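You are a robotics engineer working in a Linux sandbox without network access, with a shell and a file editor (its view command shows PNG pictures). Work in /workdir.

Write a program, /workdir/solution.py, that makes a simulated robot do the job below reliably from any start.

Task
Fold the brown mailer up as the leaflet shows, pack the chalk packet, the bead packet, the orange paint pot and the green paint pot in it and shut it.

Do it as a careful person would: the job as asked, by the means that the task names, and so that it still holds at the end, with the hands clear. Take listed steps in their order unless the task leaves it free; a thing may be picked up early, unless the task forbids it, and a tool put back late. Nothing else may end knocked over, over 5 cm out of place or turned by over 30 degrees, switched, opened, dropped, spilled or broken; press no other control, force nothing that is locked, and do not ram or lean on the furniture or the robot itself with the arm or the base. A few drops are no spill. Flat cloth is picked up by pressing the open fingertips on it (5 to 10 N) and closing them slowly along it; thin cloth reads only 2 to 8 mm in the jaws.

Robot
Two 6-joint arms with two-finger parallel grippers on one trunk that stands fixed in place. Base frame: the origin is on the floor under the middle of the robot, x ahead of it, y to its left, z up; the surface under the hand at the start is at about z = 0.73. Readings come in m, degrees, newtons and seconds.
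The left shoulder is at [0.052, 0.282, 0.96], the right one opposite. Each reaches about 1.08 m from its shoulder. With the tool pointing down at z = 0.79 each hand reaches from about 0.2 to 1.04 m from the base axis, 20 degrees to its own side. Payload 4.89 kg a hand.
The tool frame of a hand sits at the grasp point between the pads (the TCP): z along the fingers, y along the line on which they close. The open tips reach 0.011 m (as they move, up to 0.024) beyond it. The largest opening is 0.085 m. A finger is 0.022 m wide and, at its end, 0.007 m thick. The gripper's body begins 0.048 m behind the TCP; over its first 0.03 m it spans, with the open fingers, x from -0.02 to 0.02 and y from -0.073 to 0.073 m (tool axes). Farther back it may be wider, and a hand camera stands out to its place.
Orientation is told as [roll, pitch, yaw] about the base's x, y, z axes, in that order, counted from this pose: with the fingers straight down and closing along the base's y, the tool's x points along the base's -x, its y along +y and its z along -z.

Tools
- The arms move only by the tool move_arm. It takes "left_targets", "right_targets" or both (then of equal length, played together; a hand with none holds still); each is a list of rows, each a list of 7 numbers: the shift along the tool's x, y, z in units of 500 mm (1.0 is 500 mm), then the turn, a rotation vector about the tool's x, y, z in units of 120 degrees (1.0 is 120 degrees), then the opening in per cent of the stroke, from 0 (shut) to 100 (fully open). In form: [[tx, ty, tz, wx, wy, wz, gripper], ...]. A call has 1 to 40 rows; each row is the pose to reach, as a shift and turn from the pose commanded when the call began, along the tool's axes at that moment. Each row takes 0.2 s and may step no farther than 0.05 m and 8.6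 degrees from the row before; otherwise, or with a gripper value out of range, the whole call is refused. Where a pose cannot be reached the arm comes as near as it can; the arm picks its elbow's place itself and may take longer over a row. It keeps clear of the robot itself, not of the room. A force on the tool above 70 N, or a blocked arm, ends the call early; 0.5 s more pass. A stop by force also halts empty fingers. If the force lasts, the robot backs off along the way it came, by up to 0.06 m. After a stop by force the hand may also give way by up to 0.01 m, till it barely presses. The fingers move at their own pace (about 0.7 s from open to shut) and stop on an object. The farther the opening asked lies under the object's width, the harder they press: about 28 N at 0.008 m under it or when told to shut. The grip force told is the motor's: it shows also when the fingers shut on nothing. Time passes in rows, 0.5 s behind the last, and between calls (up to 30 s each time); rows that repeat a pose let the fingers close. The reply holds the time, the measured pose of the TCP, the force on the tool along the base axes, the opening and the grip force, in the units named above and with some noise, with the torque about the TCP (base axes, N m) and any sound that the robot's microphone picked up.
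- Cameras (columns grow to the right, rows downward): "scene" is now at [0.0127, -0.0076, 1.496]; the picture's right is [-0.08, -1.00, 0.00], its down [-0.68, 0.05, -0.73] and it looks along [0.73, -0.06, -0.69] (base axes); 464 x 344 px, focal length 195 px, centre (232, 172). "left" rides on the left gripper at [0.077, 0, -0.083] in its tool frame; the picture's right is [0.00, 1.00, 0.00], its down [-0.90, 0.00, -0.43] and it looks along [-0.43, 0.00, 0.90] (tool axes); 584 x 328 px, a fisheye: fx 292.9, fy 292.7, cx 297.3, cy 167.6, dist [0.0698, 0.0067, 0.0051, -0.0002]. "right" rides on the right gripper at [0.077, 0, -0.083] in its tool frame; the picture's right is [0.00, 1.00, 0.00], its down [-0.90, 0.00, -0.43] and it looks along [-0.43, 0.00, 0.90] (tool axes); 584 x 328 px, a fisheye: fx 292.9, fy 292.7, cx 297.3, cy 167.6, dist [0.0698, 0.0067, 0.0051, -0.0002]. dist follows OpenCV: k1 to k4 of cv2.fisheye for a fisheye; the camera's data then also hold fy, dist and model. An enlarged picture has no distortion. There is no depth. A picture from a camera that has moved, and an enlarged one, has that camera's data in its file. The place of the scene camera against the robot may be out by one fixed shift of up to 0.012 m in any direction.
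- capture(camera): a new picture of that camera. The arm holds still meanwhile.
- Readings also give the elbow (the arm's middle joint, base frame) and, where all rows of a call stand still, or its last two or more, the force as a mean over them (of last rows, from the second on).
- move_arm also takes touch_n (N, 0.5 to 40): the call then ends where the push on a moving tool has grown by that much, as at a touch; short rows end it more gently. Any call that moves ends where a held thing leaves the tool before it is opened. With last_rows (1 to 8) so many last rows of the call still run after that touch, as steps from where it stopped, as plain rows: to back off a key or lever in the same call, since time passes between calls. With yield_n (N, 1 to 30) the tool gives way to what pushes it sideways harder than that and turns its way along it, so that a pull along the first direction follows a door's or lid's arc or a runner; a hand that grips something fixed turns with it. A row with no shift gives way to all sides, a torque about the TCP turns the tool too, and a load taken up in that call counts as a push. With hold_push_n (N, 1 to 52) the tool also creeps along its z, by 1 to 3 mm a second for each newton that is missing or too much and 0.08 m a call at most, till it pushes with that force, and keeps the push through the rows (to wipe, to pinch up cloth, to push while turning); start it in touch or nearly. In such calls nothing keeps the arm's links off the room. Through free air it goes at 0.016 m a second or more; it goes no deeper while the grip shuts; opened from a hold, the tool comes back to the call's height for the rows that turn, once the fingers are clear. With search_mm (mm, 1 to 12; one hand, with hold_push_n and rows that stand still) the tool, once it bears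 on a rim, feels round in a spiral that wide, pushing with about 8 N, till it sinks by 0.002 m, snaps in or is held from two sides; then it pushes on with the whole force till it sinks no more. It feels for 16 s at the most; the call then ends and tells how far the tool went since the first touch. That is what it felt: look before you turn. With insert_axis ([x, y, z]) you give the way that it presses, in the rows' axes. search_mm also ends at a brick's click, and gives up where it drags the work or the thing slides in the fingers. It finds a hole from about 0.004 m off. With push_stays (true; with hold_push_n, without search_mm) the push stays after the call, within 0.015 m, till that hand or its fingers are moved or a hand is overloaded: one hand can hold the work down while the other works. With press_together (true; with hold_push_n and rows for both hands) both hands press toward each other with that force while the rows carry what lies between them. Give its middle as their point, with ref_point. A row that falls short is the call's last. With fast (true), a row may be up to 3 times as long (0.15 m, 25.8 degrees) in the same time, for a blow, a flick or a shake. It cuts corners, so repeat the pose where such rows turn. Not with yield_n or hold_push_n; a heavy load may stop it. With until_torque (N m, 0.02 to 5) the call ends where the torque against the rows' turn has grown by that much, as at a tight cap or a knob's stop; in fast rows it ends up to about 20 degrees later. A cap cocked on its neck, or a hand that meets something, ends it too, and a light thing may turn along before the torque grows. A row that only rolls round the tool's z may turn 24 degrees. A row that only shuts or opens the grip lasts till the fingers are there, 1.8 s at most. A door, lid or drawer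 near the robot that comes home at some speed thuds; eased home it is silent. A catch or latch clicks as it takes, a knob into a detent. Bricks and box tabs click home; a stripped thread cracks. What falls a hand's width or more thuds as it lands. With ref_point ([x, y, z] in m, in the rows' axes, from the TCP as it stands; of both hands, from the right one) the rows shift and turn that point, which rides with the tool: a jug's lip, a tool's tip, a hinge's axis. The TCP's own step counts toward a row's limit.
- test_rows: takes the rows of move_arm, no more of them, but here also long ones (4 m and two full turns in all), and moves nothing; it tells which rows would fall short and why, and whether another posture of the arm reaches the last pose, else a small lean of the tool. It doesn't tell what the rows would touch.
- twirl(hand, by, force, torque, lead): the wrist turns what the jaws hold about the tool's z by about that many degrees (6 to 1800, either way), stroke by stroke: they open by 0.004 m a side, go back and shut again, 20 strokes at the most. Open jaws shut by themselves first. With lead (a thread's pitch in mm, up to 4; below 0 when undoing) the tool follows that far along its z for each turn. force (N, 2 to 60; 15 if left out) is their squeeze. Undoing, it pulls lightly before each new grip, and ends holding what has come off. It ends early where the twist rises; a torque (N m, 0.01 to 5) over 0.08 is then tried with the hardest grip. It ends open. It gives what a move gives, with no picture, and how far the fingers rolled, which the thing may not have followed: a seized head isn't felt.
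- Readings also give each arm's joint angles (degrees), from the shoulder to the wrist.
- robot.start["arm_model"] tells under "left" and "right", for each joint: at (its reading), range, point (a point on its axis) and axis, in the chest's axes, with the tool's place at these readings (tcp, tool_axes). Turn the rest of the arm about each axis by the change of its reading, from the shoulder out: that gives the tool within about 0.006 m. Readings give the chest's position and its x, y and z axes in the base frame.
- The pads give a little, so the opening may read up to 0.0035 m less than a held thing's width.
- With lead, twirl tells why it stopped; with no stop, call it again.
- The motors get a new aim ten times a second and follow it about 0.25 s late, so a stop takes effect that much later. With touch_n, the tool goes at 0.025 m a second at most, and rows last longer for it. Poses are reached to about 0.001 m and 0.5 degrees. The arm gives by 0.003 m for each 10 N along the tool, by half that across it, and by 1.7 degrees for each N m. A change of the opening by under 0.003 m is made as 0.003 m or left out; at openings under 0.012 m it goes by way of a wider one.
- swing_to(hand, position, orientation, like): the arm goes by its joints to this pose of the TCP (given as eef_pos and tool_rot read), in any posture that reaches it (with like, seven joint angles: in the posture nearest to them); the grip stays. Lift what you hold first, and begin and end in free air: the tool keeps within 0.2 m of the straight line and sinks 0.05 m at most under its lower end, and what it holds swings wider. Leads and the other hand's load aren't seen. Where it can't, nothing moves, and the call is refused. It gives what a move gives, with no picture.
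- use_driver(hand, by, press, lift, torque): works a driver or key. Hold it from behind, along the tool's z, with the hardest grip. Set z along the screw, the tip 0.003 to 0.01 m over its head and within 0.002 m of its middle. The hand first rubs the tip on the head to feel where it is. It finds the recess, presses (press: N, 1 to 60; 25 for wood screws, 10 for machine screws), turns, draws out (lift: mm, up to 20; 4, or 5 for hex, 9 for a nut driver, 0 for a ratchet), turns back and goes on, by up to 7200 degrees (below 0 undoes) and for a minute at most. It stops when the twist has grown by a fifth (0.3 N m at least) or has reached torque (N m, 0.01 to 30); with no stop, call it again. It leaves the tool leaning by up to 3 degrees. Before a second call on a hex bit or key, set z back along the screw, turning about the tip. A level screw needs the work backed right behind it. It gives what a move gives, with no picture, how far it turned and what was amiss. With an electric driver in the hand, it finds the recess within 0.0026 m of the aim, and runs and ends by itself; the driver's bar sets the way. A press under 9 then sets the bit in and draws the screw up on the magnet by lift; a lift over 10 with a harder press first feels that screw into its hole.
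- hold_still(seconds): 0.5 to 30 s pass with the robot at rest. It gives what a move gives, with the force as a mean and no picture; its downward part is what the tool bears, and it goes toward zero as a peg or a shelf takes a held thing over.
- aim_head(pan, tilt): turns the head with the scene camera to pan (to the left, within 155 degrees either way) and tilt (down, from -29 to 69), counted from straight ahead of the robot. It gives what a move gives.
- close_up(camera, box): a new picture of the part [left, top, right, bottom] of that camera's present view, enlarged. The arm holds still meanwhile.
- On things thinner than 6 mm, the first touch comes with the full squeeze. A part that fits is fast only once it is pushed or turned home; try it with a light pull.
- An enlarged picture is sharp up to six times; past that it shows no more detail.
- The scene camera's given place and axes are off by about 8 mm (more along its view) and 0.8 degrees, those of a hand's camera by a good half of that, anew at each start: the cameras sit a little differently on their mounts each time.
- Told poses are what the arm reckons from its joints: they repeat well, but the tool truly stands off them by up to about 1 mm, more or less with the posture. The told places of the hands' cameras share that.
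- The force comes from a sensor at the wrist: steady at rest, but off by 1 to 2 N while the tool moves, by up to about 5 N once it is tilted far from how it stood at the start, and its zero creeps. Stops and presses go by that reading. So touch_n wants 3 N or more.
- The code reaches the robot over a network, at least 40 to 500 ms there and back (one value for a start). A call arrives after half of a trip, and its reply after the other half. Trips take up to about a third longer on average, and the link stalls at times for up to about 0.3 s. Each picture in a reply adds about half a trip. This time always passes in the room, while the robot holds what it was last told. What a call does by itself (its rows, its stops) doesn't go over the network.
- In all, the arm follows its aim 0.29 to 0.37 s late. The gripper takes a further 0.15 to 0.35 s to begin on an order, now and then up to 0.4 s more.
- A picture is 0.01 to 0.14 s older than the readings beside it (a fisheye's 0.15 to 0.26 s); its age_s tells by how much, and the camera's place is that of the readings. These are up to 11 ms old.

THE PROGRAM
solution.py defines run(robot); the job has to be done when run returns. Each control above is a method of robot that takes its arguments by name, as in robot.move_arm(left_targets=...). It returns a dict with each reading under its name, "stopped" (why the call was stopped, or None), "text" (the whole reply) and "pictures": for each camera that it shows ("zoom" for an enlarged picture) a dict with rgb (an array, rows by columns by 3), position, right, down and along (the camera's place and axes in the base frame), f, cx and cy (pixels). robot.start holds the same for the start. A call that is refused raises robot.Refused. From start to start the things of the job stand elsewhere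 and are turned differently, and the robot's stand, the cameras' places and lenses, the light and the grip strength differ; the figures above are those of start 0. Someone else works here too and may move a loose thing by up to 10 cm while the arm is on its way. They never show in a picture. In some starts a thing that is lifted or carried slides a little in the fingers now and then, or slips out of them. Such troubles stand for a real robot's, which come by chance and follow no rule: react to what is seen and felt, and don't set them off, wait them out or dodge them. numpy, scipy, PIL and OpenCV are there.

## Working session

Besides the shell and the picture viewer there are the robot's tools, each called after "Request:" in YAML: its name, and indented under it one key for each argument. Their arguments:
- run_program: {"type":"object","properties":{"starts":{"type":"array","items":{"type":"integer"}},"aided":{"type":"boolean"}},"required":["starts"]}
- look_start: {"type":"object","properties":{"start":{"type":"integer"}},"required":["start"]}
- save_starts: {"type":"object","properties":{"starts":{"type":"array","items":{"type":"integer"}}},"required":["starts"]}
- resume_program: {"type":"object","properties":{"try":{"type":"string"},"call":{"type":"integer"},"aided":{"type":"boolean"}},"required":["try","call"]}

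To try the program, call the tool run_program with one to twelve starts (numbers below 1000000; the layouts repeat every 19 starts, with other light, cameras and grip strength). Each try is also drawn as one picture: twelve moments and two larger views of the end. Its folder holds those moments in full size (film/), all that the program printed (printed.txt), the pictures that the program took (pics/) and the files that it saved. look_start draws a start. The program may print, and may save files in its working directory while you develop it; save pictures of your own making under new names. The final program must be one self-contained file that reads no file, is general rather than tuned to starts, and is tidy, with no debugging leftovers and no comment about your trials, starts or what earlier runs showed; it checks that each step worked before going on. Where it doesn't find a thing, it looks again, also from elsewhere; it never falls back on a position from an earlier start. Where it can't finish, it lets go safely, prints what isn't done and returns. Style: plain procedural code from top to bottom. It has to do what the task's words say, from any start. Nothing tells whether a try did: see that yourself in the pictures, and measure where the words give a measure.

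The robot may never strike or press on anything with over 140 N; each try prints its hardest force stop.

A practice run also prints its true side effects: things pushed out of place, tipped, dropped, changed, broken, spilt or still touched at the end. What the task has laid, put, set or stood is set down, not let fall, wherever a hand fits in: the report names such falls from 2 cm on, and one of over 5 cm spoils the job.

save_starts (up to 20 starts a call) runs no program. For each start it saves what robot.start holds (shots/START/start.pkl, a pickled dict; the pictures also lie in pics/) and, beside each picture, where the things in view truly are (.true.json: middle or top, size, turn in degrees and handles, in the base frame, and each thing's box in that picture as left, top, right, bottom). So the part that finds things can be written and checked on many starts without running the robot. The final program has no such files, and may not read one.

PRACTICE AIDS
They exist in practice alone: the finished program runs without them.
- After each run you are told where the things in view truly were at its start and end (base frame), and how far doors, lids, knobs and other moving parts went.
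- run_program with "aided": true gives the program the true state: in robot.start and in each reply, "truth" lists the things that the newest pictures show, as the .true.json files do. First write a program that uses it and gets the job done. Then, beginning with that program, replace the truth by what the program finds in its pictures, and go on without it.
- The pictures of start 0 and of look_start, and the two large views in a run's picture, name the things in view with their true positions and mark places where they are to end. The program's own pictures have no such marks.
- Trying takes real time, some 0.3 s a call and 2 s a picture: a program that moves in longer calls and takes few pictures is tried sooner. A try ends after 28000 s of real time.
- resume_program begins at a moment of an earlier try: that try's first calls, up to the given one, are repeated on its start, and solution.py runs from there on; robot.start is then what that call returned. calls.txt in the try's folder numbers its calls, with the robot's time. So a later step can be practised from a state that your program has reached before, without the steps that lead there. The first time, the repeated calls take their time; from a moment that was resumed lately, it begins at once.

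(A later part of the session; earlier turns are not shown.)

View /workdir/dev/v.png

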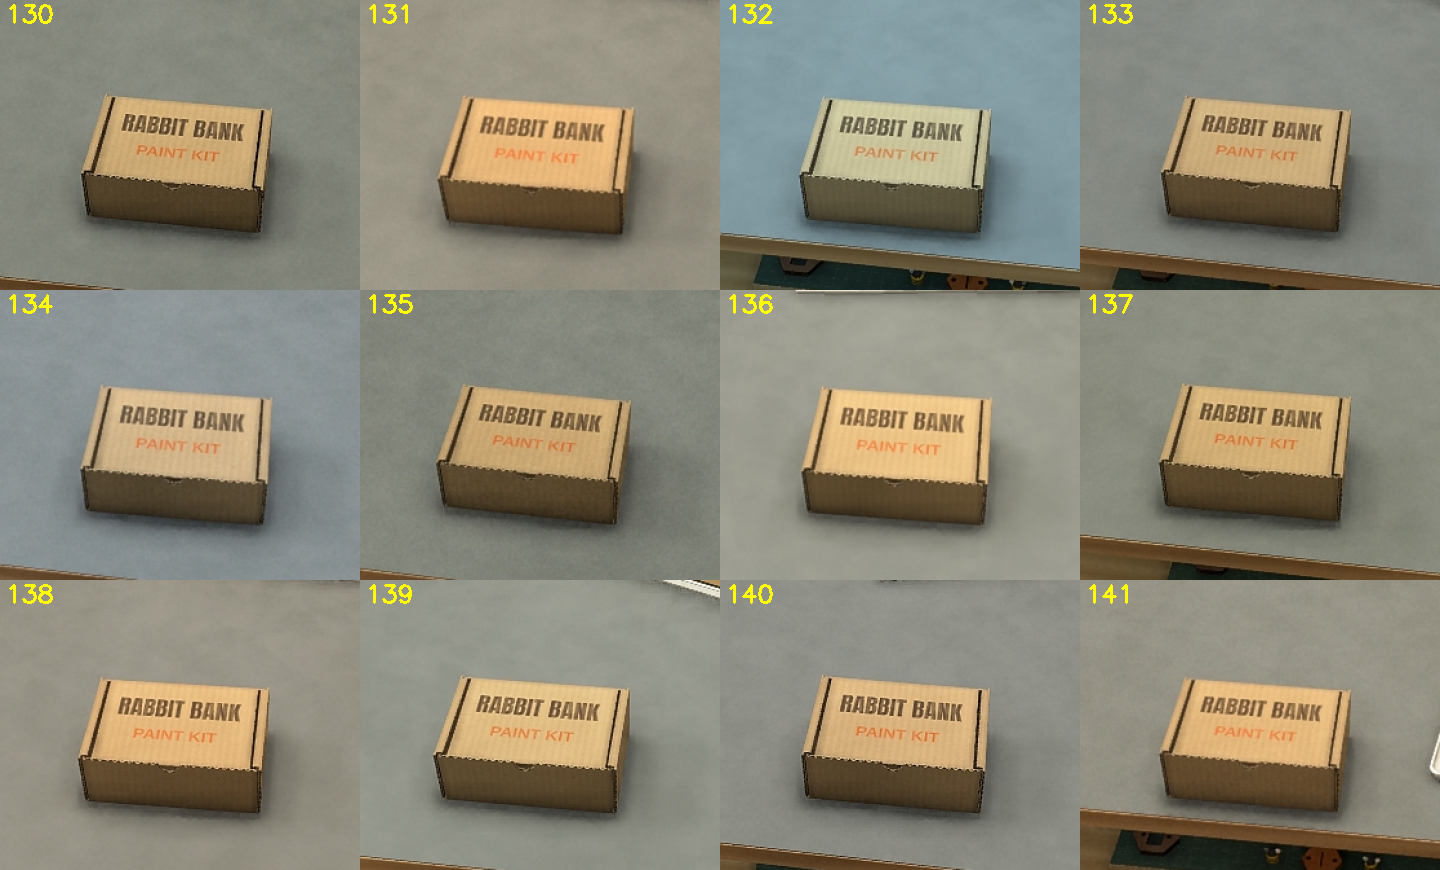

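```bash
cd /workdir; cat dev/ends.py; ls runs | tail -30; sed -n 1,200p solution.py
```

```text
import sys,glob,cv2,numpy as np
ims=[]
for r in sorted(glob.glob(f'../runs/{sys.argv[1]}_*')):
    im=cv2.imread(sorted(glob.glob(r+'/pics/*zoom.png'))[-1]); h,w=im.shape[:2]
    im=cv2.resize(im[int(h*.2):int(h*.85),int(w*.2):int(w*.8)],(360,290),interpolation=cv2.INTER_AREA); cv2.putText(im,r.split('start')[-1],(5,22),0,0.8,(0,255,255),2); ims.append(im)
while len(ims)%4: ims.append(ims[0]*0)
cv2.imwrite('v.png',np.vstack([np.hstack(ims[i:i+4]) for i in range(0,len(ims),4)]))
067_start94
068_start111
068_start112
068_start113
068_start114
068_start115
068_start116
068_start117
068_start118
068_start119
068_start120
068_start121
068_start122
069_start117
070_start117
070_start118
070_start119
070_start22
071_start130
071_start131
071_start132
071_start133
071_start134
071_start135
071_start136
071_start137
071_start138
071_start139
071_start140
071_start141
"""Fold the brown mailer, pack the four goods in it and shut it.

Lengths are in mm, angles in degrees. Most places are given in the mailer's own frame: the origin
lies on the table under the middle of its floor, X points to the lid, Y to the left and Z up.
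"""
import re

import cv2
import numpy as np
from scipy.optimize import least_squares
from scipy.spatial.transform import Rotation
from scipy.stats import theilslopes

TABLE = 730.0
CARD = 2.7
WALL = 65.3
LID = 113.0
LID_HINGE = np.array([59.0, 0.0, 66.6])
LEFT, RIGHT = 1, -1
BACK, FRONT = 1, -1
HAND = {LEFT: 'left', RIGHT: 'right'}
SIDE = {'left': LEFT, 'right': RIGHT}
OTHER = {'left': 'right', 'right': 'left'}
EARS = {'right back ear': (RIGHT, BACK), 'right front ear': (RIGHT, FRONT),
        'left back ear': (LEFT, BACK), 'left front ear': (LEFT, FRONT)}
DOWN = np.diag([-1.0, 1.0, -1.0])
WRIST = 242.0
WRIST_LINK = 100.0
ARM_OFFSET = 133.0
ARM_SPAN = (175.0, 812.0)
ATTEMPTS = 6
PARK = {'left': (450, 520, 1020), 'right': (420, -340, 1020)}

# For each of the goods: its breadth, length (0 if it is round) and height, as it should lie and as it lies
# on its side; its colour's hue, the hue's spread, the least saturation and brightness; its place in the mailer.
GOODS = {
    'chalk packet': dict(sizes=[(40, 86, 20), (20, 86, 40)], colour=(218, 18, 0.33, 0.13), place=(10, 53)),
    'bead packet': dict(sizes=[(40, 62, 22), (22, 62, 40)], colour=(327, 35, 0.16, 0.13), place=(10, -53)),
    'orange paint pot': dict(sizes=[(35, 0, 24), (24, 30, 33)], colour=(25, 11, 0.56, 0.55), place=(34, 0)),
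    'green paint pot': dict(sizes=[(35, 0, 24), (24, 30, 33)], colour=(108, 30, 0.3, 0.13), place=(-5, 0))}

# What the program knows: the robot and its last reply, each hand's commanded pose, the mailer's place and
# fold angles ('box'), how far each fold may have sprung ('loose'), the corrections of the camera mounts, the
# map of the table, which hand holds the mailer down and what the right hand carries.
S = {}


class Failed(Exception):
    """A step did not do what it should."""


def check(condition, complaint):
    if not condition:
        raise Failed(complaint)


# ---------------------------------------------------------------- geometry

def vec(*values):
    return np.array(values, float)


def cos_sin(angle):
    return np.cos(np.radians(angle)), np.sin(np.radians(angle))


def heading(angle):
    return vec(*cos_sin(angle), 0)


def azimuth(v):
    return np.degrees(np.arctan2(v[1], v[0]))


def wrap(angle, about=0.0):
    return (angle - about + 180) % 360 - 180 + about


def turn(rotvec):
    return cv2.Rodrigues(np.radians(np.asarray(rotvec, float)))[0]


def rotvec(R):
    return np.degrees(Rotation.from_matrix(R).as_rotvec())


def frame(box=None):
    """Axes and origin of the mailer's frame."""
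    box = box or S['box']
    return turn([0, 0, box['yaw']]), vec(box['x'], box['y'], TABLE)


def to_base(q, box=None):
    R, origin = frame(box)
    return np.asarray(q, float) @ R.T + origin


def to_box(p, box=None):
    R, origin = frame(box)
    return (np.asarray(p, float) - origin) @ R


def blank_panels():
    """The flat blank: for each panel its parent, a point on its crease, the crease's axis and its outline."""
    def whole(half):
        return half + [(x, -y) for x, y in half[::-1]]

    ear = [(62, 87.3), (122.5, 87.3), (120.5, 117.5), (106, 142.5), (65, 142.5), (62, 139.5)]
    wing = [(126.5, 80), (232.5, 80), (213, 135.3), (176, 135.3), (164, 129.5), (153, 122), (140, 110),
            (131, 96)]
    panels = {
        'floor': (None, (0, 0), (0, 0), whole([(-59, 90.7), (59, 90.7)])),
        'front': ('floor', (-59, 0), (0, 1),
                  whole([(-113.3, 2), (-116.5, 7.8), (-124.3, 11), (-124.3, 88), (-59, 88)])),
        'back': ('floor', (59, 0), (0, -1), whole([(59, 88), (124.3, 88)])),
        'lid': ('back', (124.3, 0), (0, -1), whole([(124.3, 80), (237.3, 80)])),
        'tuck': ('lid', (237.3, 0), (0, -1),
                 whole([(237.3, 75), (275.5, 75), (286.5, 72), (294.5, 64), (297.5, 53)]))}
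    for s, side in HAND.items():
        for name, parent, y, outline in (
                ('front ear', 'front', 87.3, [(-x, y) for x, y in ear]),
                ('back ear', 'back', 87.3, ear),
                ('wing', 'lid', 80, wing),
                ('outer', 'floor', 90.7, [(-60.7, 90.7), (60.7, 90.7), (60.7, 155.8), (-60.7, 155.8)]),
                ('top', side + ' outer', 155.8, [(-56.5, 155.8), (56.5, 155.8), (56.2, 162.7), (-56.2, 162.7)]),
                ('inner', side + ' top', 162.7, [(-56.2, 162.7), (56.2, 162.7), (53.5, 226), (-53.5, 226)])):
            panels[f'{side} {name}'] = (parent, (0, s * y), (s, 0), [(u, s * v) for u, v in outline])
    return panels


def rim_points(outline, step=4.0):
    """Points along an outline, on the card's lower and upper face."""
    corners = np.array(outline, float)
    points = []
    for a, b in zip(corners, np.roll(corners, -1, 0)):
        points += list(np.linspace(a, b, int(np.linalg.norm(b - a) / step) + 1, endpoint=False))
    return np.array([[(x, y, 0), (x, y, CARD)] for x, y in points])


PANELS = blank_panels()
RIMS = {name: rim_points(panel[3]) for name, panel in PANELS.items()}


def folded_rims(box):
    """The panels' rims in the base frame, for the place and the fold angles in box."""
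    frames = {None: frame(box)}
    for name, (parent, point, axis, _) in PANELS.items():
        R, t = frames[parent]
        fold, pivot = turn(vec(*axis, 0) * box.get(name, 0)), vec(*point, CARD / 2)
        frames[name] = (R @ fold, R @ (pivot - fold @ pivot) + t)
    return [RIMS[name] @ frames[name][0].T + frames[name][1] for name in PANELS]


# ---------------------------------------------------------------- poses: (position, axes, opening)

def attitude(camera, lean=0.0, toward=0.0):
    """Tool axes with the hand's camera toward one azimuth and the hand leaning toward another."""
    return turn(lean * heading(toward + 90)) @ turn([0, 0, camera - 180]) @ DOWN


def leaning(camera, lean):
    return attitude(camera, np.hypot(lean[0], lean[1]), azimuth(lean))


def tip_length(opening):
    return np.interp(opening, [0, 21, 42.5, 64, 85], [24, 23.8, 21.8, 17.6, 11])


def tip(q, R, opening=0.0, finger=0, box=None):
    """The pose that has the fingers' end, or that of one finger, at q; q and R in the mailer's frame."""
    R = frame(box)[0] @ R
    return to_base(q, box) - R @ vec(0, finger * opening / 2, tip_length(opening)), R, opening


def against(q, normal, R, gap=0.0):
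    """The pose that has the shut fingers' end against the card at q."""
    return tip(q + normal * (CARD / 2 + 7 * abs(R[:, 1] @ normal) + 10 * abs(R[:, 0] @ normal) + gap), R)


def shifted(pose, shift):
    return pose[0] + shift, pose[1], pose[2]


def backed(pose, distance):
    return shifted(pose, -distance * pose[1][:, 2])


def opened(pose, opening):
    return pose[0], pose[1], opening


def wrist(pose):
    return backed(pose, WRIST)[0]


def arm_plane(hand, wrists):
    """The azimuth of the plane that the arm bends in, and how far out and up the wrist lies in it."""
    x, y, up = (wrists - S['shoulders'][hand]).T
    out = np.sqrt(np.maximum(x ** 2 + y ** 2 - ARM_OFFSET ** 2, 1))
    return azimuth((x, y)) + SIDE[hand] * azimuth((out, ARM_OFFSET)), out, up
```

Request:
run_program:
  starts: [142,143,144,145,146,147,148,123,124,125,126,127]

```text
start 142: the program ran to its end; ended at 863 s after 333 calls; force stops 0; side effects: none; picture: runs/072_start142/film.png
truly, at the start (base frame, m): brown mailer middle [0.711, 0.11, 0.731], turned -57.0 degrees; chalk packet middle [0.706, -0.196, 0.744], turned -29.0 degrees; brown mailer inside top [0.714, 0.112, 0.733], turned -57.0 degrees; bead packet middle [0.769, -0.231, 0.745], turned -29.0 degrees; orange paint pot middle [0.654, -0.29, 0.746], turned -29.0 degrees; green paint pot middle [0.717, -0.325, 0.746], turned -29.0 degrees; brown mailer left back ear middle [0.725, 0.254, 0.731], turned to 0.0 degrees (shut 90.0, open 0.0); brown mailer left outer wall middle [0.644, 0.214, 0.731], turned to -0.0 degrees (shut 90.0, open 0.0); brown mailer left wall top middle [0.625, 0.244, 0.731], turned to 0.0 degrees (shut 90.0, open 0.0); brown mailer left inner wall middle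 [0.605, 0.274, 0.731], turned to 0.0 degrees (shut 90.0, open 0.0); brown mailer left lid wing middle [0.808, 0.295, 0.731], turned to 0.0 degrees (shut 90.0, open 0.0); brown mailer back wall middle [0.788, 0.159, 0.731], turned to -0.0 degrees (shut 90.0, open 0.0); brown mailer left front ear middle [0.573, 0.157, 0.731], turned to -0.0 degrees (shut 90.0, open 0.0); brown mailer lid middle [0.863, 0.208, 0.731], turned to -0.0 degrees (shut 90.0, open 0.0); goods tray middle [0.72, -0.244, 0.736], turned -29.0 degrees; brown mailer front wall middle [0.634, 0.06, 0.731], turned to 0.0 degrees (shut 90.0, open 0.0)
truly, at the end (base frame, m): brown mailer middle [0.659, 0.159, 0.731], turned -89.0 degrees; chalk packet middle [0.669, 0.214, 0.743], turned -90.0 degrees; brown mailer inside top [0.663, 0.159, 0.733], turned -89.0 degrees; bead packet middle [0.673, 0.103, 0.744], turned -87.0 degrees; orange paint pot middle [0.693, 0.159, 0.745], turned -40.0 degrees; green paint pot middle [0.65, 0.159, 0.745], turned -36.0 degrees; brown mailer left wall top middle [0.657, 0.247, 0.797], turned to 79.5 degrees (shut 90.0, open 0.0); brown mailer left front ear middle [0.624, 0.246, 0.763], turned to 89.5 degrees (shut 90.0, open 0.0); brown mailer left outer wall middle [0.657, 0.25, 0.764], turned to 89.7 degrees (shut 90.0, open 0.0); goods tray middle [0.72, -0.244, 0.736], turned -29.0 degrees; brown mailer left inner wall middle [0.657, 0.243, 0.766], turned to 99.8 degrees (shut 90.0, open 0.0); brown mailer left lid wing middle [0.658, 0.239, 0.77], turned to 89.0 degrees (shut 90.0, open 0.0); brown mailer left back ear middle [0.689, 0.248, 0.762], turned to 89.5 degrees (shut 90.0, open 0.0)
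truly, parts that move: brown mailer left back ear turns from 90 (shut) to 0 (open) degrees: 0 at the start, -68 to 147.4 on the way, 89.5 at the end; brown mailer left outer wall turns from 90 (shut) to 0 (open) degrees: -0 at the start, -0.1 to 90.5 on the way, 89.7 at the end; brown mailer left wall top turns from 90 (shut) to 0 (open) degrees: 0 at the start, -3.3 to 80.8 on the way, 79.5 at the end; brown mailer left inner wall turns from 90 (shut) to 0 (open) degrees: 0 at the start, 0 to 126.3 on the way, 99.8 at the end; brown mailer left lid wing turns from 90 (shut) to 0 (open) degrees: 0 at the start, -0.4 to 91.5 on the way, 89 at the end; brown mailer back wall turns from 90 (shut) to 0 (open) degrees: -0 at the start, -0 to 159.9 on the way, 91 at the end; brown mailer left front ear turns from 90 (shut) to 0 (open) degrees: -0 at the start, -77.4 to 152.4 on the way, 89.5 at the end; brown mailer lid turns from 90 (shut) to 0 (open) degrees: -0 at the start, -51.7 to 91.3 on the way, 91.3 at the end
The mailer is folded, packed and shut.

start 143: the program ran to its end; ended at 936 s after 346 calls; force stops 0; side effects: none; picture: runs/072_start143/film.png
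truly, at the start (base frame, m): brown mailer middle [0.778, 0.18, 0.731], turned -62.0 degrees; chalk packet middle [0.816, -0.256, 0.744], turned -162.0 degrees; brown mailer inside top [0.782, 0.182, 0.733], turned -62.0 degrees; bead packet middle [0.748, -0.278, 0.745], turned -162.0 degrees; orange paint pot middle [0.783, -0.154, 0.746], turned -162.0 degrees; green paint pot middle [0.715, -0.176, 0.746], turned -162.0 degrees; brown mailer left front ear middle [0.646, 0.239, 0.731], turned to -0.0 degrees (shut 90.0, open 0.0); goods tray middle [0.771, -0.234, 0.736], turned -162.0 degrees; brown mailer front wall middle [0.697, 0.138, 0.731], turned to 0.0 degrees (shut 90.0, open 0.0); brown mailer left wall top middle [0.704, 0.321, 0.731], turned to 0.0 degrees (shut 90.0, open 0.0); brown mailer left inner wall middle [0.688, 0.352, 0.731], turned to 0.0 degrees (shut 90.0, open 0.0); brown mailer left outer wall middle [0.721, 0.289, 0.731], turned to -0.0 degrees (shut 90.0, open 0.0); brown mailer right front ear middle [0.751, 0.037, 0.731], turned to -0.0 degrees (shut 90.0, open 0.0); brown mailer left back ear middle [0.806, 0.322, 0.731], turned to 0.0 degrees (shut 90.0, open 0.0); brown mailer back wall middle [0.859, 0.222, 0.731], turned to -0.0 degrees (shut 90.0, open 0.0)
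truly, at the end (base frame, m): brown mailer middle [0.71, 0.179, 0.731], turned -88.0 degrees; chalk packet middle [0.72, 0.234, 0.743], turned -88.0 degrees; brown mailer inside top [0.714, 0.179, 0.733], turned -88.0 degrees; bead packet middle [0.72, 0.122, 0.744], turned -87.0 degrees; orange paint pot middle [0.745, 0.18, 0.745], turned -180.0 degrees; green paint pot middle [0.702, 0.178, 0.745], turned 180.0 degrees; brown mailer left wall top middle [0.707, 0.267, 0.797], turned to 79.3 degrees (shut 90.0, open 0.0); brown mailer left front ear middle [0.674, 0.266, 0.763], turned to 89.5 degrees (shut 90.0, open 0.0); brown mailer left outer wall middle [0.707, 0.27, 0.764], turned to 89.7 degrees (shut 90.0, open 0.0); brown mailer left inner wall middle [0.708, 0.263, 0.766], turned to 99.9 degrees (shut 90.0, open 0.0); brown mailer left lid wing middle [0.708, 0.259, 0.77], turned to 89.1 degrees (shut 90.0, open 0.0)
truly, parts that move: brown mailer left front ear turns from 90 (shut) to 0 (open) degrees: -0 at the start, -76.9 to 147.7 on the way, 89.5 at the end; brown mailer front wall turns from 90 (shut) to 0 (open) degrees: 0 at the start, 0 to 160.8 on the way, 89.3 at the end; brown mailer left wall top turns from 90 (shut) to 0 (open) degrees: 0 at the start, -3.3 to 81.1 on the way, 79.3 at the end; brown mailer left inner wall turns from 90 (shut) to 0 (open) degrees: 0 at the start, 0 to 127.5 on the way, 99.9 at the end; brown mailer left outer wall turns from 90 (shut) to 0 (open) degrees: -0 at the start, -0.1 to 90.4 on the way, 89.7 at the end; brown mailer right front ear turns from 90 (shut) to 0 (open) degrees: -0 at the start, -76.9 to 148.7 on the way, 89.5 at the end; brown mailer left back ear turns from 90 (shut) to 0 (open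) degrees: 0 at the start, -63.6 to 147.7 on the way, 89.5 at the end; brown mailer back wall turns from 90 (shut) to 0 (open) degrees: -0 at the start, -0 to 158.7 on the way, 91.1 at the end
The mailer is folded, packed and shut.

start 144: the program ran to its end; ended at 860 s after 345 calls; force stops 0; side effects: none; picture: runs/072_start144/film.png
truly, at the start (base frame, m): brown mailer middle [0.736, 0.191, 0.731], turned -32.0 degrees; chalk packet middle [0.754, -0.178, 0.744], turned 174.0 degrees; brown mailer inside top [0.738, 0.195, 0.733], turned -32.0 degrees; bead packet middle [0.682, -0.171, 0.745], turned 174.0 degrees; orange paint pot middle [0.765, -0.071, 0.746], turned 174.0 degrees; green paint pot middle [0.693, -0.064, 0.746], turned 174.0 degrees; brown mailer left outer wall middle [0.631, 0.256, 0.731], turned to -0.0 degrees (shut 90.0, open 0.0); brown mailer back wall middle [0.784, 0.269, 0.731], turned to -0.0 degrees (shut 90.0, open 0.0); brown mailer left back ear middle [0.686, 0.328, 0.731], turned to 0.0 degrees (shut 90.0, open 0.0); brown mailer left wall top middle [0.6, 0.275, 0.731], turned to 0.0 degrees (shut 90.0, open 0.0); brown mailer front wall middle [0.688, 0.114, 0.731], turned to 0.0 degrees (shut 90.0, open 0.0); brown mailer left front ear middle [0.592, 0.174, 0.731], turned to -0.0 degrees (shut 90.0, open 0.0); brown mailer left inner wall middle [0.57, 0.293, 0.731], turned to 0.0 degrees (shut 90.0, open 0.0); brown mailer left lid wing middle [0.743, 0.4, 0.731], turned to 0.0 degrees (shut 90.0, open 0.0); brown mailer lid middle [0.831, 0.346, 0.731], turned to -0.0 degrees (shut 90.0, open 0.0); brown mailer right back ear middle [0.88, 0.208, 0.731], turned to 0.0 degrees (shut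 90.0, open 0.0)
truly, at the end (base frame, m): brown mailer middle [0.668, 0.24, 0.731], turned -89.0 degrees; chalk packet middle [0.671, 0.297, 0.743], turned 92.0 degrees; brown mailer inside top [0.672, 0.24, 0.733], turned -89.0 degrees; bead packet middle [0.673, 0.184, 0.744], turned 91.0 degrees; orange paint pot middle [0.699, 0.241, 0.745], turned 148.0 degrees; green paint pot middle [0.647, 0.239, 0.745], turned 146.0 degrees; brown mailer left wall top middle [0.666, 0.328, 0.797], turned to 79.3 degrees (shut 90.0, open 0.0); brown mailer left front ear middle [0.633, 0.327, 0.763], turned to 89.5 degrees (shut 90.0, open 0.0); brown mailer left outer wall middle [0.666, 0.331, 0.764], turned to 89.7 degrees (shut 90.0, open 0.0); brown mailer left lid wing middle [0.667, 0.32, 0.77], turned to 89.1 degrees (shut 90.0, open 0.0); brown mailer left inner wall middle [0.666, 0.324, 0.766], turned to 100.0 degrees (shut 90.0, open 0.0); brown mailer left back ear middle [0.698, 0.328, 0.762], turned to 89.5 degrees (shut 90.0, open 0.0); brown mailer front wall middle [0.609, 0.238, 0.764], turned to 89.3 degrees (shut 90.0, open 0.0); brown mailer tuck flap middle [0.612, 0.238, 0.763], turned to 88.2 degrees (shut 90.0, open 0.0); brown mailer lid middle [0.669, 0.24, 0.794], turned to 91.4 degrees (shut 90.0, open 0.0)
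truly, parts that move: brown mailer left outer wall turns from 90 (shut) to 0 (open) degrees: -0 at the start, -0.1 to 90.4 on the way, 89.7 at the end; brown mailer back wall turns from 90 (shut) to 0 (open) degrees: -0 at the start, -0 to 158.6 on the way, 90.9 at the end; brown mailer left back ear turns from 90 (shut) to 0 (open) degrees: 0 at the start, -64.3 to 147.7 on the way, 89.5 at the end; brown mailer left wall top turns from 90 (shut) to 0 (open) degrees: 0 at the start, -3.2 to 81.1 on the way, 79.3 at the end; brown mailer front wall turns from 90 (shut) to 0 (open) degrees: 0 at the start, 0 to 161.1 on the way, 89.3 at the end; brown mailer left front ear turns from 90 (shut) to 0 (open) degrees: -0 at the start, -77.7 to 146.6 on the way, 89.5 at the end; brown mailer left inner wall turns from 90 (shut) to 0 (open) degrees: 0 at the start, -0.1 to 125 on the way, 100 at the end; brown mailer left lid wing turns from 90 (shut) to 0 (open) degrees: 0 at the start, -0.3 to 91.7 on the way, 89.1 at the end
The mailer is folded, packed and shut.

start 145: the program ran to its end; ended at 805 s after 344 calls; force stops 0; side effects: none; picture: runs/072_start145/film.png
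truly, at the start (base frame, m): brown mailer middle [0.705, 0.172, 0.731], turned -117.0 degrees; chalk packet middle [0.798, -0.174, 0.744], turned 86.0 degrees; brown mailer inside top [0.709, 0.17, 0.733], turned -117.0 degrees; bead packet middle [0.804, -0.103, 0.745], turned 86.0 degrees; orange paint pot middle [0.905, -0.183, 0.746], turned 86.0 degrees; green paint pot middle [0.911, -0.111, 0.746], turned 86.0 degrees; brown mailer left front ear middle [0.677, 0.314, 0.731], turned to -0.0 degrees (shut 90.0, open 0.0); brown mailer left wall top middle [0.778, 0.314, 0.731], turned to 0.0 degrees (shut 90.0, open 0.0); brown mailer left outer wall middle [0.762, 0.282, 0.731], turned to -0.0 degrees (shut 90.0, open 0.0); brown mailer left inner wall middle [0.794, 0.346, 0.731], turned to 0.0 degrees (shut 90.0, open 0.0); brown mailer front wall middle [0.624, 0.214, 0.731], turned to 0.0 degrees (shut 90.0, open 0.0); brown mailer left back ear middle [0.837, 0.233, 0.731], turned to 0.0 degrees (shut 90.0, open 0.0); brown mailer back wall middle [0.787, 0.131, 0.731], turned to -0.0 degrees (shut 90.0, open 0.0); brown mailer left lid wing middle [0.915, 0.182, 0.731], turned to 0.0 degrees (shut 90.0, open 0.0); brown mailer right front ear middle [0.574, 0.112, 0.731], turned to -0.0 degrees (shut 90.0, open 0.0); brown mailer right inner wall middle [0.617, -0.001, 0.731], turned to 0.0 degrees (shut 90.0, open 0.0)
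truly, at the end (base frame, m): brown mailer middle [0.692, 0.222, 0.731], turned -89.0 degrees; chalk packet middle [0.697, 0.28, 0.743], turned 90.0 degrees; brown mailer inside top [0.696, 0.222, 0.733], turned -89.0 degrees; bead packet middle [0.696, 0.167, 0.744], turned 91.0 degrees; orange paint pot middle [0.721, 0.224, 0.745], turned 69.0 degrees; green paint pot middle [0.676, 0.223, 0.745], turned 66.0 degrees; brown mailer left wall top middle [0.69, 0.309, 0.797], turned to 79.6 degrees (shut 90.0, open 0.0); brown mailer left front ear middle [0.657, 0.309, 0.763], turned to 89.5 degrees (shut 90.0, open 0.0); brown mailer left outer wall middle [0.69, 0.313, 0.764], turned to 89.7 degrees (shut 90.0, open 0.0); brown mailer left lid wing middle [0.691, 0.302, 0.77], turned to 89.0 degrees (shut 90.0, open 0.0); brown mailer left inner wall middle [0.69, 0.306, 0.766], turned to 99.8 degrees (shut 90.0, open 0.0); brown mailer front wall middle [0.632, 0.221, 0.764], turned to 89.3 degrees (shut 90.0, open 0.0); brown mailer tuck flap middle [0.635, 0.221, 0.763], turned to 88.4 degrees (shut 90.0, open 0.0); brown mailer lid middle [0.692, 0.222, 0.794], turned to 91.2 degrees (shut 90.0, open 0.0)
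truly, parts that move: brown mailer left front ear turns from 90 (shut) to 0 (open) degrees: -0 at the start, -78.1 to 148.2 on the way, 89.5 at the end; brown mailer left wall top turns from 90 (shut) to 0 (open) degrees: 0 at the start, -3.3 to 81.1 on the way, 79.6 at the end; brown mailer left outer wall turns from 90 (shut) to 0 (open) degrees: -0 at the start, -0.1 to 90.4 on the way, 89.7 at the end; brown mailer left inner wall turns from 90 (shut) to 0 (open) degrees: 0 at the start, 0 to 124.2 on the way, 99.8 at the end; brown mailer front wall turns from 90 (shut) to 0 (open) degrees: 0 at the start, 0 to 161.2 on the way, 89.3 at the end; brown mailer left back ear turns from 90 (shut) to 0 (open) degrees: 0 at the start, -72.3 to 148.2 on the way, 89.5 at the end; brown mailer back wall turns from 90 (shut) to 0 (open) degrees: -0 at the start, -0 to 160.9 on the way, 91.1 at the end; brown mailer left lid wing turns from 90 (shut) to 0 (open) degrees: 0 at the start, -0.3 to 92.9 on the way, 89 at the end
pack the chalk packet: the chalk packet is not held by its middle
The mailer is folded, packed and shut.

start 146: the program ran to its end; ended at 932 s after 350 calls; force stops 1, the hardest at 70 N; side effects: none; picture: runs/072_start146/film.png
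truly, at the start (base frame, m): brown mailer middle [0.721, 0.202, 0.731], turned -124.0 degrees; chalk packet middle [0.666, -0.164, 0.744], turned 8.0 degrees; brown mailer inside top [0.725, 0.2, 0.733], turned -124.0 degrees; bead packet middle [0.737, -0.154, 0.745], turned 8.0 degrees; orange paint pot middle [0.681, -0.27, 0.746], turned 8.0 degrees; green paint pot middle [0.752, -0.26, 0.746], turned 8.0 degrees; goods tray middle [0.707, -0.194, 0.736], turned 8.0 degrees; brown mailer front wall middle [0.646, 0.253, 0.731], turned to 0.0 degrees (shut 90.0, open 0.0); brown mailer left front ear middle [0.71, 0.347, 0.731], turned to -0.0 degrees (shut 90.0, open 0.0); brown mailer right front ear middle [0.583, 0.158, 0.731], turned to -0.0 degrees (shut 90.0, open 0.0); brown mailer left outer wall middle [0.79, 0.305, 0.731], turned to -0.0 degrees (shut 90.0, open 0.0); brown mailer left wall top middle [0.811, 0.334, 0.731], turned to 0.0 degrees (shut 90.0, open 0.0); brown mailer right outer wall middle [0.652, 0.1, 0.731], turned to -0.0 degrees (shut 90.0, open 0.0); brown mailer left inner wall middle [0.83, 0.364, 0.731], turned to 0.0 degrees (shut 90.0, open 0.0); brown mailer back wall middle [0.797, 0.151, 0.731], turned to -0.0 degrees (shut 90.0, open 0.0); brown mailer right wall top middle [0.632, 0.07, 0.731], turned to 0.0 degrees (shut 90.0, open 0.0)
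truly, at the end (base frame, m): brown mailer middle [0.702, 0.202, 0.731], turned -89.0 degrees; chalk packet middle [0.706, 0.258, 0.743], turned -87.0 degrees; brown mailer inside top [0.706, 0.202, 0.733], turned -89.0 degrees; bead packet middle [0.704, 0.147, 0.744], turned -91.0 degrees; orange paint pot middle [0.734, 0.203, 0.745], turned -5.0 degrees; green paint pot middle [0.684, 0.202, 0.745], turned -4.0 degrees; brown mailer left wall top middle [0.701, 0.29, 0.797], turned to 79.5 degrees (shut 90.0, open 0.0); brown mailer left front ear middle [0.668, 0.289, 0.763], turned to 89.5 degrees (shut 90.0, open 0.0); brown mailer left outer wall middle [0.701, 0.293, 0.764], turned to 89.7 degrees (shut 90.0, open 0.0); brown mailer left inner wall middle [0.701, 0.286, 0.766], turned to 99.8 degrees (shut 90.0, open 0.0); brown mailer left lid wing middle [0.702, 0.282, 0.77], turned to 89.1 degrees (shut 90.0, open 0.0); goods tray middle [0.707, -0.194, 0.736], turned 8.0 degrees; brown mailer left back ear middle [0.733, 0.29, 0.762], turned to 89.5 degrees (shut 90.0, open 0.0)
truly, parts that move: brown mailer front wall turns from 90 (shut) to 0 (open) degrees: 0 at the start, 0 to 161.1 on the way, 89.3 at the end; brown mailer left front ear turns from 90 (shut) to 0 (open) degrees: -0 at the start, -77.7 to 147.4 on the way, 89.5 at the end; brown mailer right front ear turns from 90 (shut) to 0 (open) degrees: -0 at the start, -77.7 to 148.4 on the way, 89.5 at the end; brown mailer left outer wall turns from 90 (shut) to 0 (open) degrees: -0 at the start, -0.1 to 90.5 on the way, 89.7 at the end; brown mailer left wall top turns from 90 (shut) to 0 (open) degrees: 0 at the start, -3.4 to 80.6 on the way, 79.5 at the end; brown mailer right outer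 wall turns from 90 (shut) to 0 (open) degrees: -0 at the start, -0.1 to 90.4 on the way, 89.7 at the end; brown mailer left inner wall turns from 90 (shut) to 0 (open) degrees: 0 at the start, -0.1 to 129.4 on the way, 99.8 at the end; brown mailer back wall turns from 90 (shut) to 0 (open) degrees: -0 at the start, -0 to 160 on the way, 91 at the end
The mailer is folded, packed and shut.

start 147: the program ran to its end; ended at 810 s after 346 calls; force stops 0; side effects: none; picture: runs/072_start147/film.png
truly, at the start (base frame, m): brown mailer middle [0.719, 0.107, 0.731], turned -72.0 degrees; chalk packet middle [0.878, -0.278, 0.744], turned 173.0 degrees; brown mailer inside top [0.723, 0.108, 0.733], turned -72.0 degrees; bead packet middle [0.807, -0.269, 0.745], turned 173.0 degrees; orange paint pot middle [0.891, -0.171, 0.746], turned 173.0 degrees; green paint pot middle [0.819, -0.163, 0.746], turned 173.0 degrees; brown mailer left front ear middle [0.599, 0.188, 0.731], turned to -0.0 degrees (shut 90.0, open 0.0); brown mailer left outer wall middle [0.682, 0.225, 0.731], turned to -0.0 degrees (shut 90.0, open 0.0); brown mailer left wall top middle [0.671, 0.259, 0.731], turned to 0.0 degrees (shut 90.0, open 0.0); brown mailer left inner wall middle [0.661, 0.293, 0.731], turned to 0.0 degrees (shut 90.0, open 0.0); brown mailer front wall middle [0.632, 0.079, 0.731], turned to 0.0 degrees (shut 90.0, open 0.0); brown mailer left back ear middle [0.771, 0.243, 0.731], turned to 0.0 degrees (shut 90.0, open 0.0); brown mailer right front ear middle [0.668, -0.029, 0.731], turned to -0.0 degrees (shut 90.0, open 0.0); goods tray middle [0.847, -0.239, 0.736], turned 173.0 degrees; brown mailer right inner wall middle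 [0.778, -0.079, 0.731], turned to 0.0 degrees (shut 90.0, open 0.0); brown mailer back wall middle [0.807, 0.135, 0.731], turned to -0.0 degrees (shut 90.0, open 0.0)
truly, at the end (base frame, m): brown mailer middle [0.74, 0.138, 0.731], turned -89.0 degrees; chalk packet middle [0.746, 0.192, 0.743], turned 92.0 degrees; brown mailer inside top [0.744, 0.139, 0.733], turned -89.0 degrees; bead packet middle [0.749, 0.083, 0.744], turned 90.0 degrees; orange paint pot middle [0.773, 0.138, 0.745], turned 157.0 degrees; green paint pot middle [0.726, 0.137, 0.745], turned 155.0 degrees
truly, parts that move: brown mailer left front ear turns from 90 (shut) to 0 (open) degrees: -0 at the start, -76.6 to 148.9 on the way, 89.5 at the end; brown mailer left outer wall turns from 90 (shut) to 0 (open) degrees: -0 at the start, -0.1 to 90.5 on the way, 89.7 at the end; brown mailer left wall top turns from 90 (shut) to 0 (open) degrees: 0 at the start, -3.3 to 81.3 on the way, 79.6 at the end; brown mailer left inner wall turns from 90 (shut) to 0 (open) degrees: 0 at the start, -0.1 to 126.7 on the way, 99.8 at the end; brown mailer front wall turns from 90 (shut) to 0 (open) degrees: 0 at the start, 0 to 160.7 on the way, 89.3 at the end; brown mailer left back ear turns from 90 (shut) to 0 (open) degrees: 0 at the start, -65.2 to 148.2 on the way, 89.5 at the end; brown mailer right front ear turns from 90 (shut) to 0 (open) degrees: -0 at the start, -76.6 to 147.8 on the way, 89.5 at the end; brown mailer right inner wall turns from 90 (shut) to 0 (open) degrees: 0 at the start, 0 to 123.3 on the way, 100.8 at the end
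The mailer is folded, packed and shut.

start 148: the program ran to its end; ended at 867 s after 341 calls; force stops 0; side effects: none; picture: runs/072_start148/film.png
truly, at the start (base frame, m): brown mailer middle [0.722, 0.073, 0.731], turned -119.0 degrees; chalk packet middle [0.804, -0.35, 0.744], turned 131.0 degrees; brown mailer inside top [0.726, 0.071, 0.733], turned -119.0 degrees; bead packet middle [0.757, -0.295, 0.745], turned 131.0 degrees; orange paint pot middle [0.885, -0.28, 0.746], turned 131.0 degrees; green paint pot middle [0.838, -0.226, 0.746], turned 131.0 degrees; brown mailer front wall middle [0.643, 0.118, 0.731], turned to 0.0 degrees (shut 90.0, open 0.0); brown mailer right front ear middle [0.588, 0.018, 0.731], turned to -0.0 degrees (shut 90.0, open 0.0); brown mailer left front ear middle [0.7, 0.216, 0.731], turned to -0.0 degrees (shut 90.0, open 0.0); goods tray middle [0.807, -0.3, 0.736], turned 131.0 degrees; brown mailer right outer wall middle [0.662, -0.035, 0.731], turned to -0.0 degrees (shut 90.0, open 0.0); brown mailer right wall top middle [0.644, -0.066, 0.731], turned to 0.0 degrees (shut 90.0, open 0.0); brown mailer left outer wall middle [0.783, 0.181, 0.731], turned to -0.0 degrees (shut 90.0, open 0.0); brown mailer right inner wall middle [0.627, -0.097, 0.731], turned to 0.0 degrees (shut 90.0, open 0.0); brown mailer left wall top middle [0.8, 0.212, 0.731], turned to 0.0 degrees (shut 90.0, open 0.0); brown mailer back wall middle [0.802, 0.028, 0.731], turned to -0.0 degrees (shut 90.0, open 0.0)
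truly, at the end (base frame, m): brown mailer middle [0.719, 0.071, 0.731], turned -89.0 degrees; chalk packet middle [0.72, 0.127, 0.743], turned 93.0 degrees; brown mailer inside top [0.723, 0.071, 0.733], turned -89.0 degrees; bead packet middle [0.726, 0.015, 0.744], turned 90.0 degrees; orange paint pot middle [0.75, 0.072, 0.745], turned 123.0 degrees; green paint pot middle [0.704, 0.071, 0.745], turned 117.0 degrees
truly, parts that move: brown mailer front wall turns from 90 (shut) to 0 (open) degrees: 0 at the start, 0 to 161.3 on the way, 89.3 at the end; brown mailer right front ear turns from 90 (shut) to 0 (open) degrees: -0 at the start, -78.3 to 149.7 on the way, 89.5 at the end; brown mailer left front ear turns from 90 (shut) to 0 (open) degrees: -0 at the start, -78.3 to 146.8 on the way, 89.5 at the end; brown mailer right outer wall turns from 90 (shut) to 0 (open) degrees: -0 at the start, -0.1 to 90.4 on the way, 89.7 at the end; brown mailer right wall top turns from 90 (shut) to 0 (open) degrees: 0 at the start, -3.1 to 79.9 on the way, 78.4 at the end; brown mailer left outer wall turns from 90 (shut) to 0 (open) degrees: -0 at the start, -0.1 to 90.5 on the way, 89.7 at the end; brown mailer right inner wall turns from 90 (shut) to 0 (open) degrees: 0 at the start, -0.1 to 123.2 on the way, 100.5 at the end; brown mailer left wall top turns from 90 (shut) to 0 (open) degrees: 0 at the start, -3.3 to 80.9 on the way, 79.4 at the end
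The mailer is folded, packed and shut.

start 123: the program ran to its end; ended at 818 s after 343 calls; force stops 0; side effects: none; picture: runs/072_start123/film.png
truly, at the start (base frame, m): brown mailer middle [0.711, 0.11, 0.731], turned -57.0 degrees; chalk packet middle [0.706, -0.196, 0.744], turned -29.0 degrees; brown mailer inside top [0.714, 0.112, 0.733], turned -57.0 degrees; bead packet middle [0.769, -0.231, 0.745], turned -29.0 degrees; orange paint pot middle [0.654, -0.289, 0.746], turned -29.0 degrees; green paint pot middle [0.717, -0.324, 0.746], turned -29.0 degrees; brown mailer left outer wall middle [0.644, 0.214, 0.731], turned to -0.0 degrees (shut 90.0, open 0.0); brown mailer left wall top middle [0.624, 0.244, 0.731], turned to 0.0 degrees (shut 90.0, open 0.0); brown mailer left back ear middle [0.725, 0.254, 0.731], turned to 0.0 degrees (shut 90.0, open 0.0); brown mailer left front ear middle [0.573, 0.157, 0.731], turned to -0.0 degrees (shut 90.0, open 0.0); brown mailer left inner wall middle [0.605, 0.274, 0.731], turned to 0.0 degrees (shut 90.0, open 0.0); brown mailer back wall middle [0.788, 0.16, 0.731], turned to -0.0 degrees (shut 90.0, open 0.0); brown mailer front wall middle [0.634, 0.061, 0.731], turned to 0.0 degrees (shut 90.0, open 0.0); brown mailer left lid wing middle [0.808, 0.296, 0.731], turned to 0.0 degrees (shut 90.0, open 0.0); brown mailer lid middle [0.863, 0.208, 0.731], turned to -0.0 degrees (shut 90.0, open 0.0); brown mailer right outer wall middle [0.777, 0.006, 0.731], turned to -0.0 degrees (shut 90.0, open 0.0)
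truly, at the end (base frame, m): brown mailer middle [0.712, 0.182, 0.731], turned -89.0 degrees; chalk packet middle [0.722, 0.238, 0.743], turned -89.0 degrees; brown mailer inside top [0.716, 0.182, 0.733], turned -89.0 degrees; bead packet middle [0.722, 0.125, 0.744], turned -90.0 degrees; orange paint pot middle [0.745, 0.182, 0.745], turned -43.0 degrees; green paint pot middle [0.701, 0.182, 0.745], turned -39.0 degrees; brown mailer left wall top middle [0.711, 0.27, 0.797], turned to 80.2 degrees (shut 90.0, open 0.0); brown mailer left front ear middle [0.678, 0.269, 0.763], turned to 89.5 degrees (shut 90.0, open 0.0); goods tray middle [0.721, -0.244, 0.736], turned -29.0 degrees; brown mailer left outer wall middle [0.711, 0.273, 0.764], turned to 89.7 degrees (shut 90.0, open 0.0); brown mailer left inner wall middle [0.711, 0.266, 0.766], turned to 99.1 degrees (shut 90.0, open 0.0); brown mailer left lid wing middle [0.711, 0.262, 0.77], turned to 89.1 degrees (shut 90.0, open 0.0)
truly, parts that move: brown mailer left outer wall turns from 90 (shut) to 0 (open) degrees: -0 at the start, -0.1 to 90.5 on the way, 89.7 at the end; brown mailer left wall top turns from 90 (shut) to 0 (open) degrees: 0 at the start, -3.2 to 81.7 on the way, 80.2 at the end; brown mailer left back ear turns from 90 (shut) to 0 (open) degrees: 0 at the start, -67.1 to 149 on the way, 89.5 at the end; brown mailer left front ear turns from 90 (shut) to 0 (open) degrees: -0 at the start, -77.6 to 147.7 on the way, 89.5 at the end; brown mailer left inner wall turns from 90 (shut) to 0 (open) degrees: 0 at the start, -0.1 to 125.6 on the way, 99.1 at the end; brown mailer back wall turns from 90 (shut) to 0 (open) degrees: -0 at the start, -0 to 159.6 on the way, 91 at the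 end; brown mailer front wall turns from 90 (shut) to 0 (open) degrees: 0 at the start, 0 to 161 on the way, 89.3 at the end; brown mailer left lid wing turns from 90 (shut) to 0 (open) degrees: 0 at the start, -0.1 to 90.9 on the way, 89.1 at the end
The mailer is folded, packed and shut.

start 124: the program ran to its end; ended at 803 s after 350 calls; force stops 0; side effects: none; picture: runs/072_start124/film.png
truly, at the start (base frame, m): brown mailer middle [0.778, 0.18, 0.731], turned -62.0 degrees; chalk packet middle [0.816, -0.256, 0.744], turned -162.0 degrees; brown mailer inside top [0.782, 0.182, 0.733], turned -62.0 degrees; bead packet middle [0.748, -0.278, 0.745], turned -162.0 degrees; orange paint pot middle [0.783, -0.154, 0.746], turned -162.0 degrees; green paint pot middle [0.715, -0.176, 0.746], turned -162.0 degrees; brown mailer left front ear middle [0.646, 0.239, 0.731], turned to -0.0 degrees (shut 90.0, open 0.0); brown mailer front wall middle [0.697, 0.138, 0.731], turned to 0.0 degrees (shut 90.0, open 0.0); brown mailer left outer wall middle [0.721, 0.289, 0.731], turned to -0.0 degrees (shut 90.0, open 0.0); brown mailer left wall top middle [0.704, 0.321, 0.731], turned to 0.0 degrees (shut 90.0, open 0.0); brown mailer left inner wall middle [0.688, 0.352, 0.731], turned to 0.0 degrees (shut 90.0, open 0.0); goods tray middle [0.771, -0.234, 0.736], turned -162.0 degrees; brown mailer right front ear middle [0.751, 0.037, 0.731], turned to -0.0 degrees (shut 90.0, open 0.0); brown mailer left back ear middle [0.806, 0.322, 0.731], turned to 0.0 degrees (shut 90.0, open 0.0); brown mailer back wall middle [0.859, 0.222, 0.731], turned to -0.0 degrees (shut 90.0, open 0.0); brown mailer right outer wall middle [0.835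, 0.07, 0.731], turned to -0.0 degrees (shut 90.0, open 0.0)
truly, at the end (base frame, m): brown mailer middle [0.706, 0.179, 0.731], turned -87.0 degrees; chalk packet middle [0.708, 0.236, 0.743], turned -87.0 degrees; brown mailer inside top [0.71, 0.18, 0.733], turned -87.0 degrees; bead packet middle [0.712, 0.124, 0.744], turned -86.0 degrees; orange paint pot middle [0.736, 0.182, 0.745], turned -179.0 degrees; green paint pot middle [0.686, 0.179, 0.745], turned -179.0 degrees; brown mailer left wall top middle [0.7, 0.267, 0.797], turned to 79.3 degrees (shut 90.0, open 0.0); brown mailer left front ear middle [0.667, 0.265, 0.763], turned to 89.5 degrees (shut 90.0, open 0.0); brown mailer left outer wall middle [0.7, 0.27, 0.764], turned to 89.7 degrees (shut 90.0, open 0.0); brown mailer left inner wall middle [0.701, 0.263, 0.766], turned to 100.0 degrees (shut 90.0, open 0.0); brown mailer left lid wing middle [0.702, 0.259, 0.77], turned to 89.1 degrees (shut 90.0, open 0.0)
truly, parts that move: brown mailer left front ear turns from 90 (shut) to 0 (open) degrees: -0 at the start, -77.5 to 147.1 on the way, 89.5 at the end; brown mailer front wall turns from 90 (shut) to 0 (open) degrees: 0 at the start, 0 to 161 on the way, 89.3 at the end; brown mailer left outer wall turns from 90 (shut) to 0 (open) degrees: -0 at the start, -0.1 to 90.5 on the way, 89.7 at the end; brown mailer left wall top turns from 90 (shut) to 0 (open) degrees: 0 at the start, -2.5 to 80.8 on the way, 79.3 at the end; brown mailer left inner wall turns from 90 (shut) to 0 (open) degrees: 0 at the start, -0.2 to 125.1 on the way, 100 at the end; brown mailer right front ear turns from 90 (shut) to 0 (open) degrees: -0 at the start, -77.5 to 148.5 on the way, 89.5 at the end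; brown mailer left back ear turns from 90 (shut) to 0 (open) degrees: 0 at the start, -66.1 to 147.5 on the way, 89.5 at the end; brown mailer back wall turns from 90 (shut) to 0 (open) degrees: -0 at the start, -0 to 159.4 on the way, 91.1 at the end
The mailer is folded, packed and shut.

start 125: the program ran to its end; ended at 868 s after 347 calls; force stops 0; side effects: none; picture: runs/072_start125/film.png
truly, at the start (base frame, m): brown mailer middle [0.736, 0.191, 0.731], turned -32.0 degrees; chalk packet middle [0.754, -0.178, 0.744], turned 174.0 degrees; brown mailer inside top [0.738, 0.195, 0.733], turned -32.0 degrees; bead packet middle [0.682, -0.171, 0.745], turned 174.0 degrees; orange paint pot middle [0.765, -0.071, 0.746], turned 174.0 degrees; green paint pot middle [0.693, -0.064, 0.746], turned 174.0 degrees; brown mailer left back ear middle [0.686, 0.328, 0.731], turned to 0.0 degrees (shut 90.0, open 0.0); brown mailer back wall middle [0.784, 0.269, 0.731], turned to -0.0 degrees (shut 90.0, open 0.0); brown mailer left outer wall middle [0.631, 0.256, 0.731], turned to -0.0 degrees (shut 90.0, open 0.0); brown mailer left lid wing middle [0.743, 0.4, 0.731], turned to 0.0 degrees (shut 90.0, open 0.0); brown mailer left wall top middle [0.6, 0.275, 0.731], turned to 0.0 degrees (shut 90.0, open 0.0); brown mailer lid middle [0.831, 0.346, 0.731], turned to -0.0 degrees (shut 90.0, open 0.0); brown mailer left inner wall middle [0.57, 0.293, 0.731], turned to 0.0 degrees (shut 90.0, open 0.0); brown mailer left front ear middle [0.592, 0.174, 0.731], turned to -0.0 degrees (shut 90.0, open 0.0); brown mailer front wall middle [0.688, 0.114, 0.731], turned to 0.0 degrees (shut 90.0, open 0.0); brown mailer right back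 ear middle [0.88, 0.208, 0.731], turned to 0.0 degrees (shut 90.0, open 0.0)
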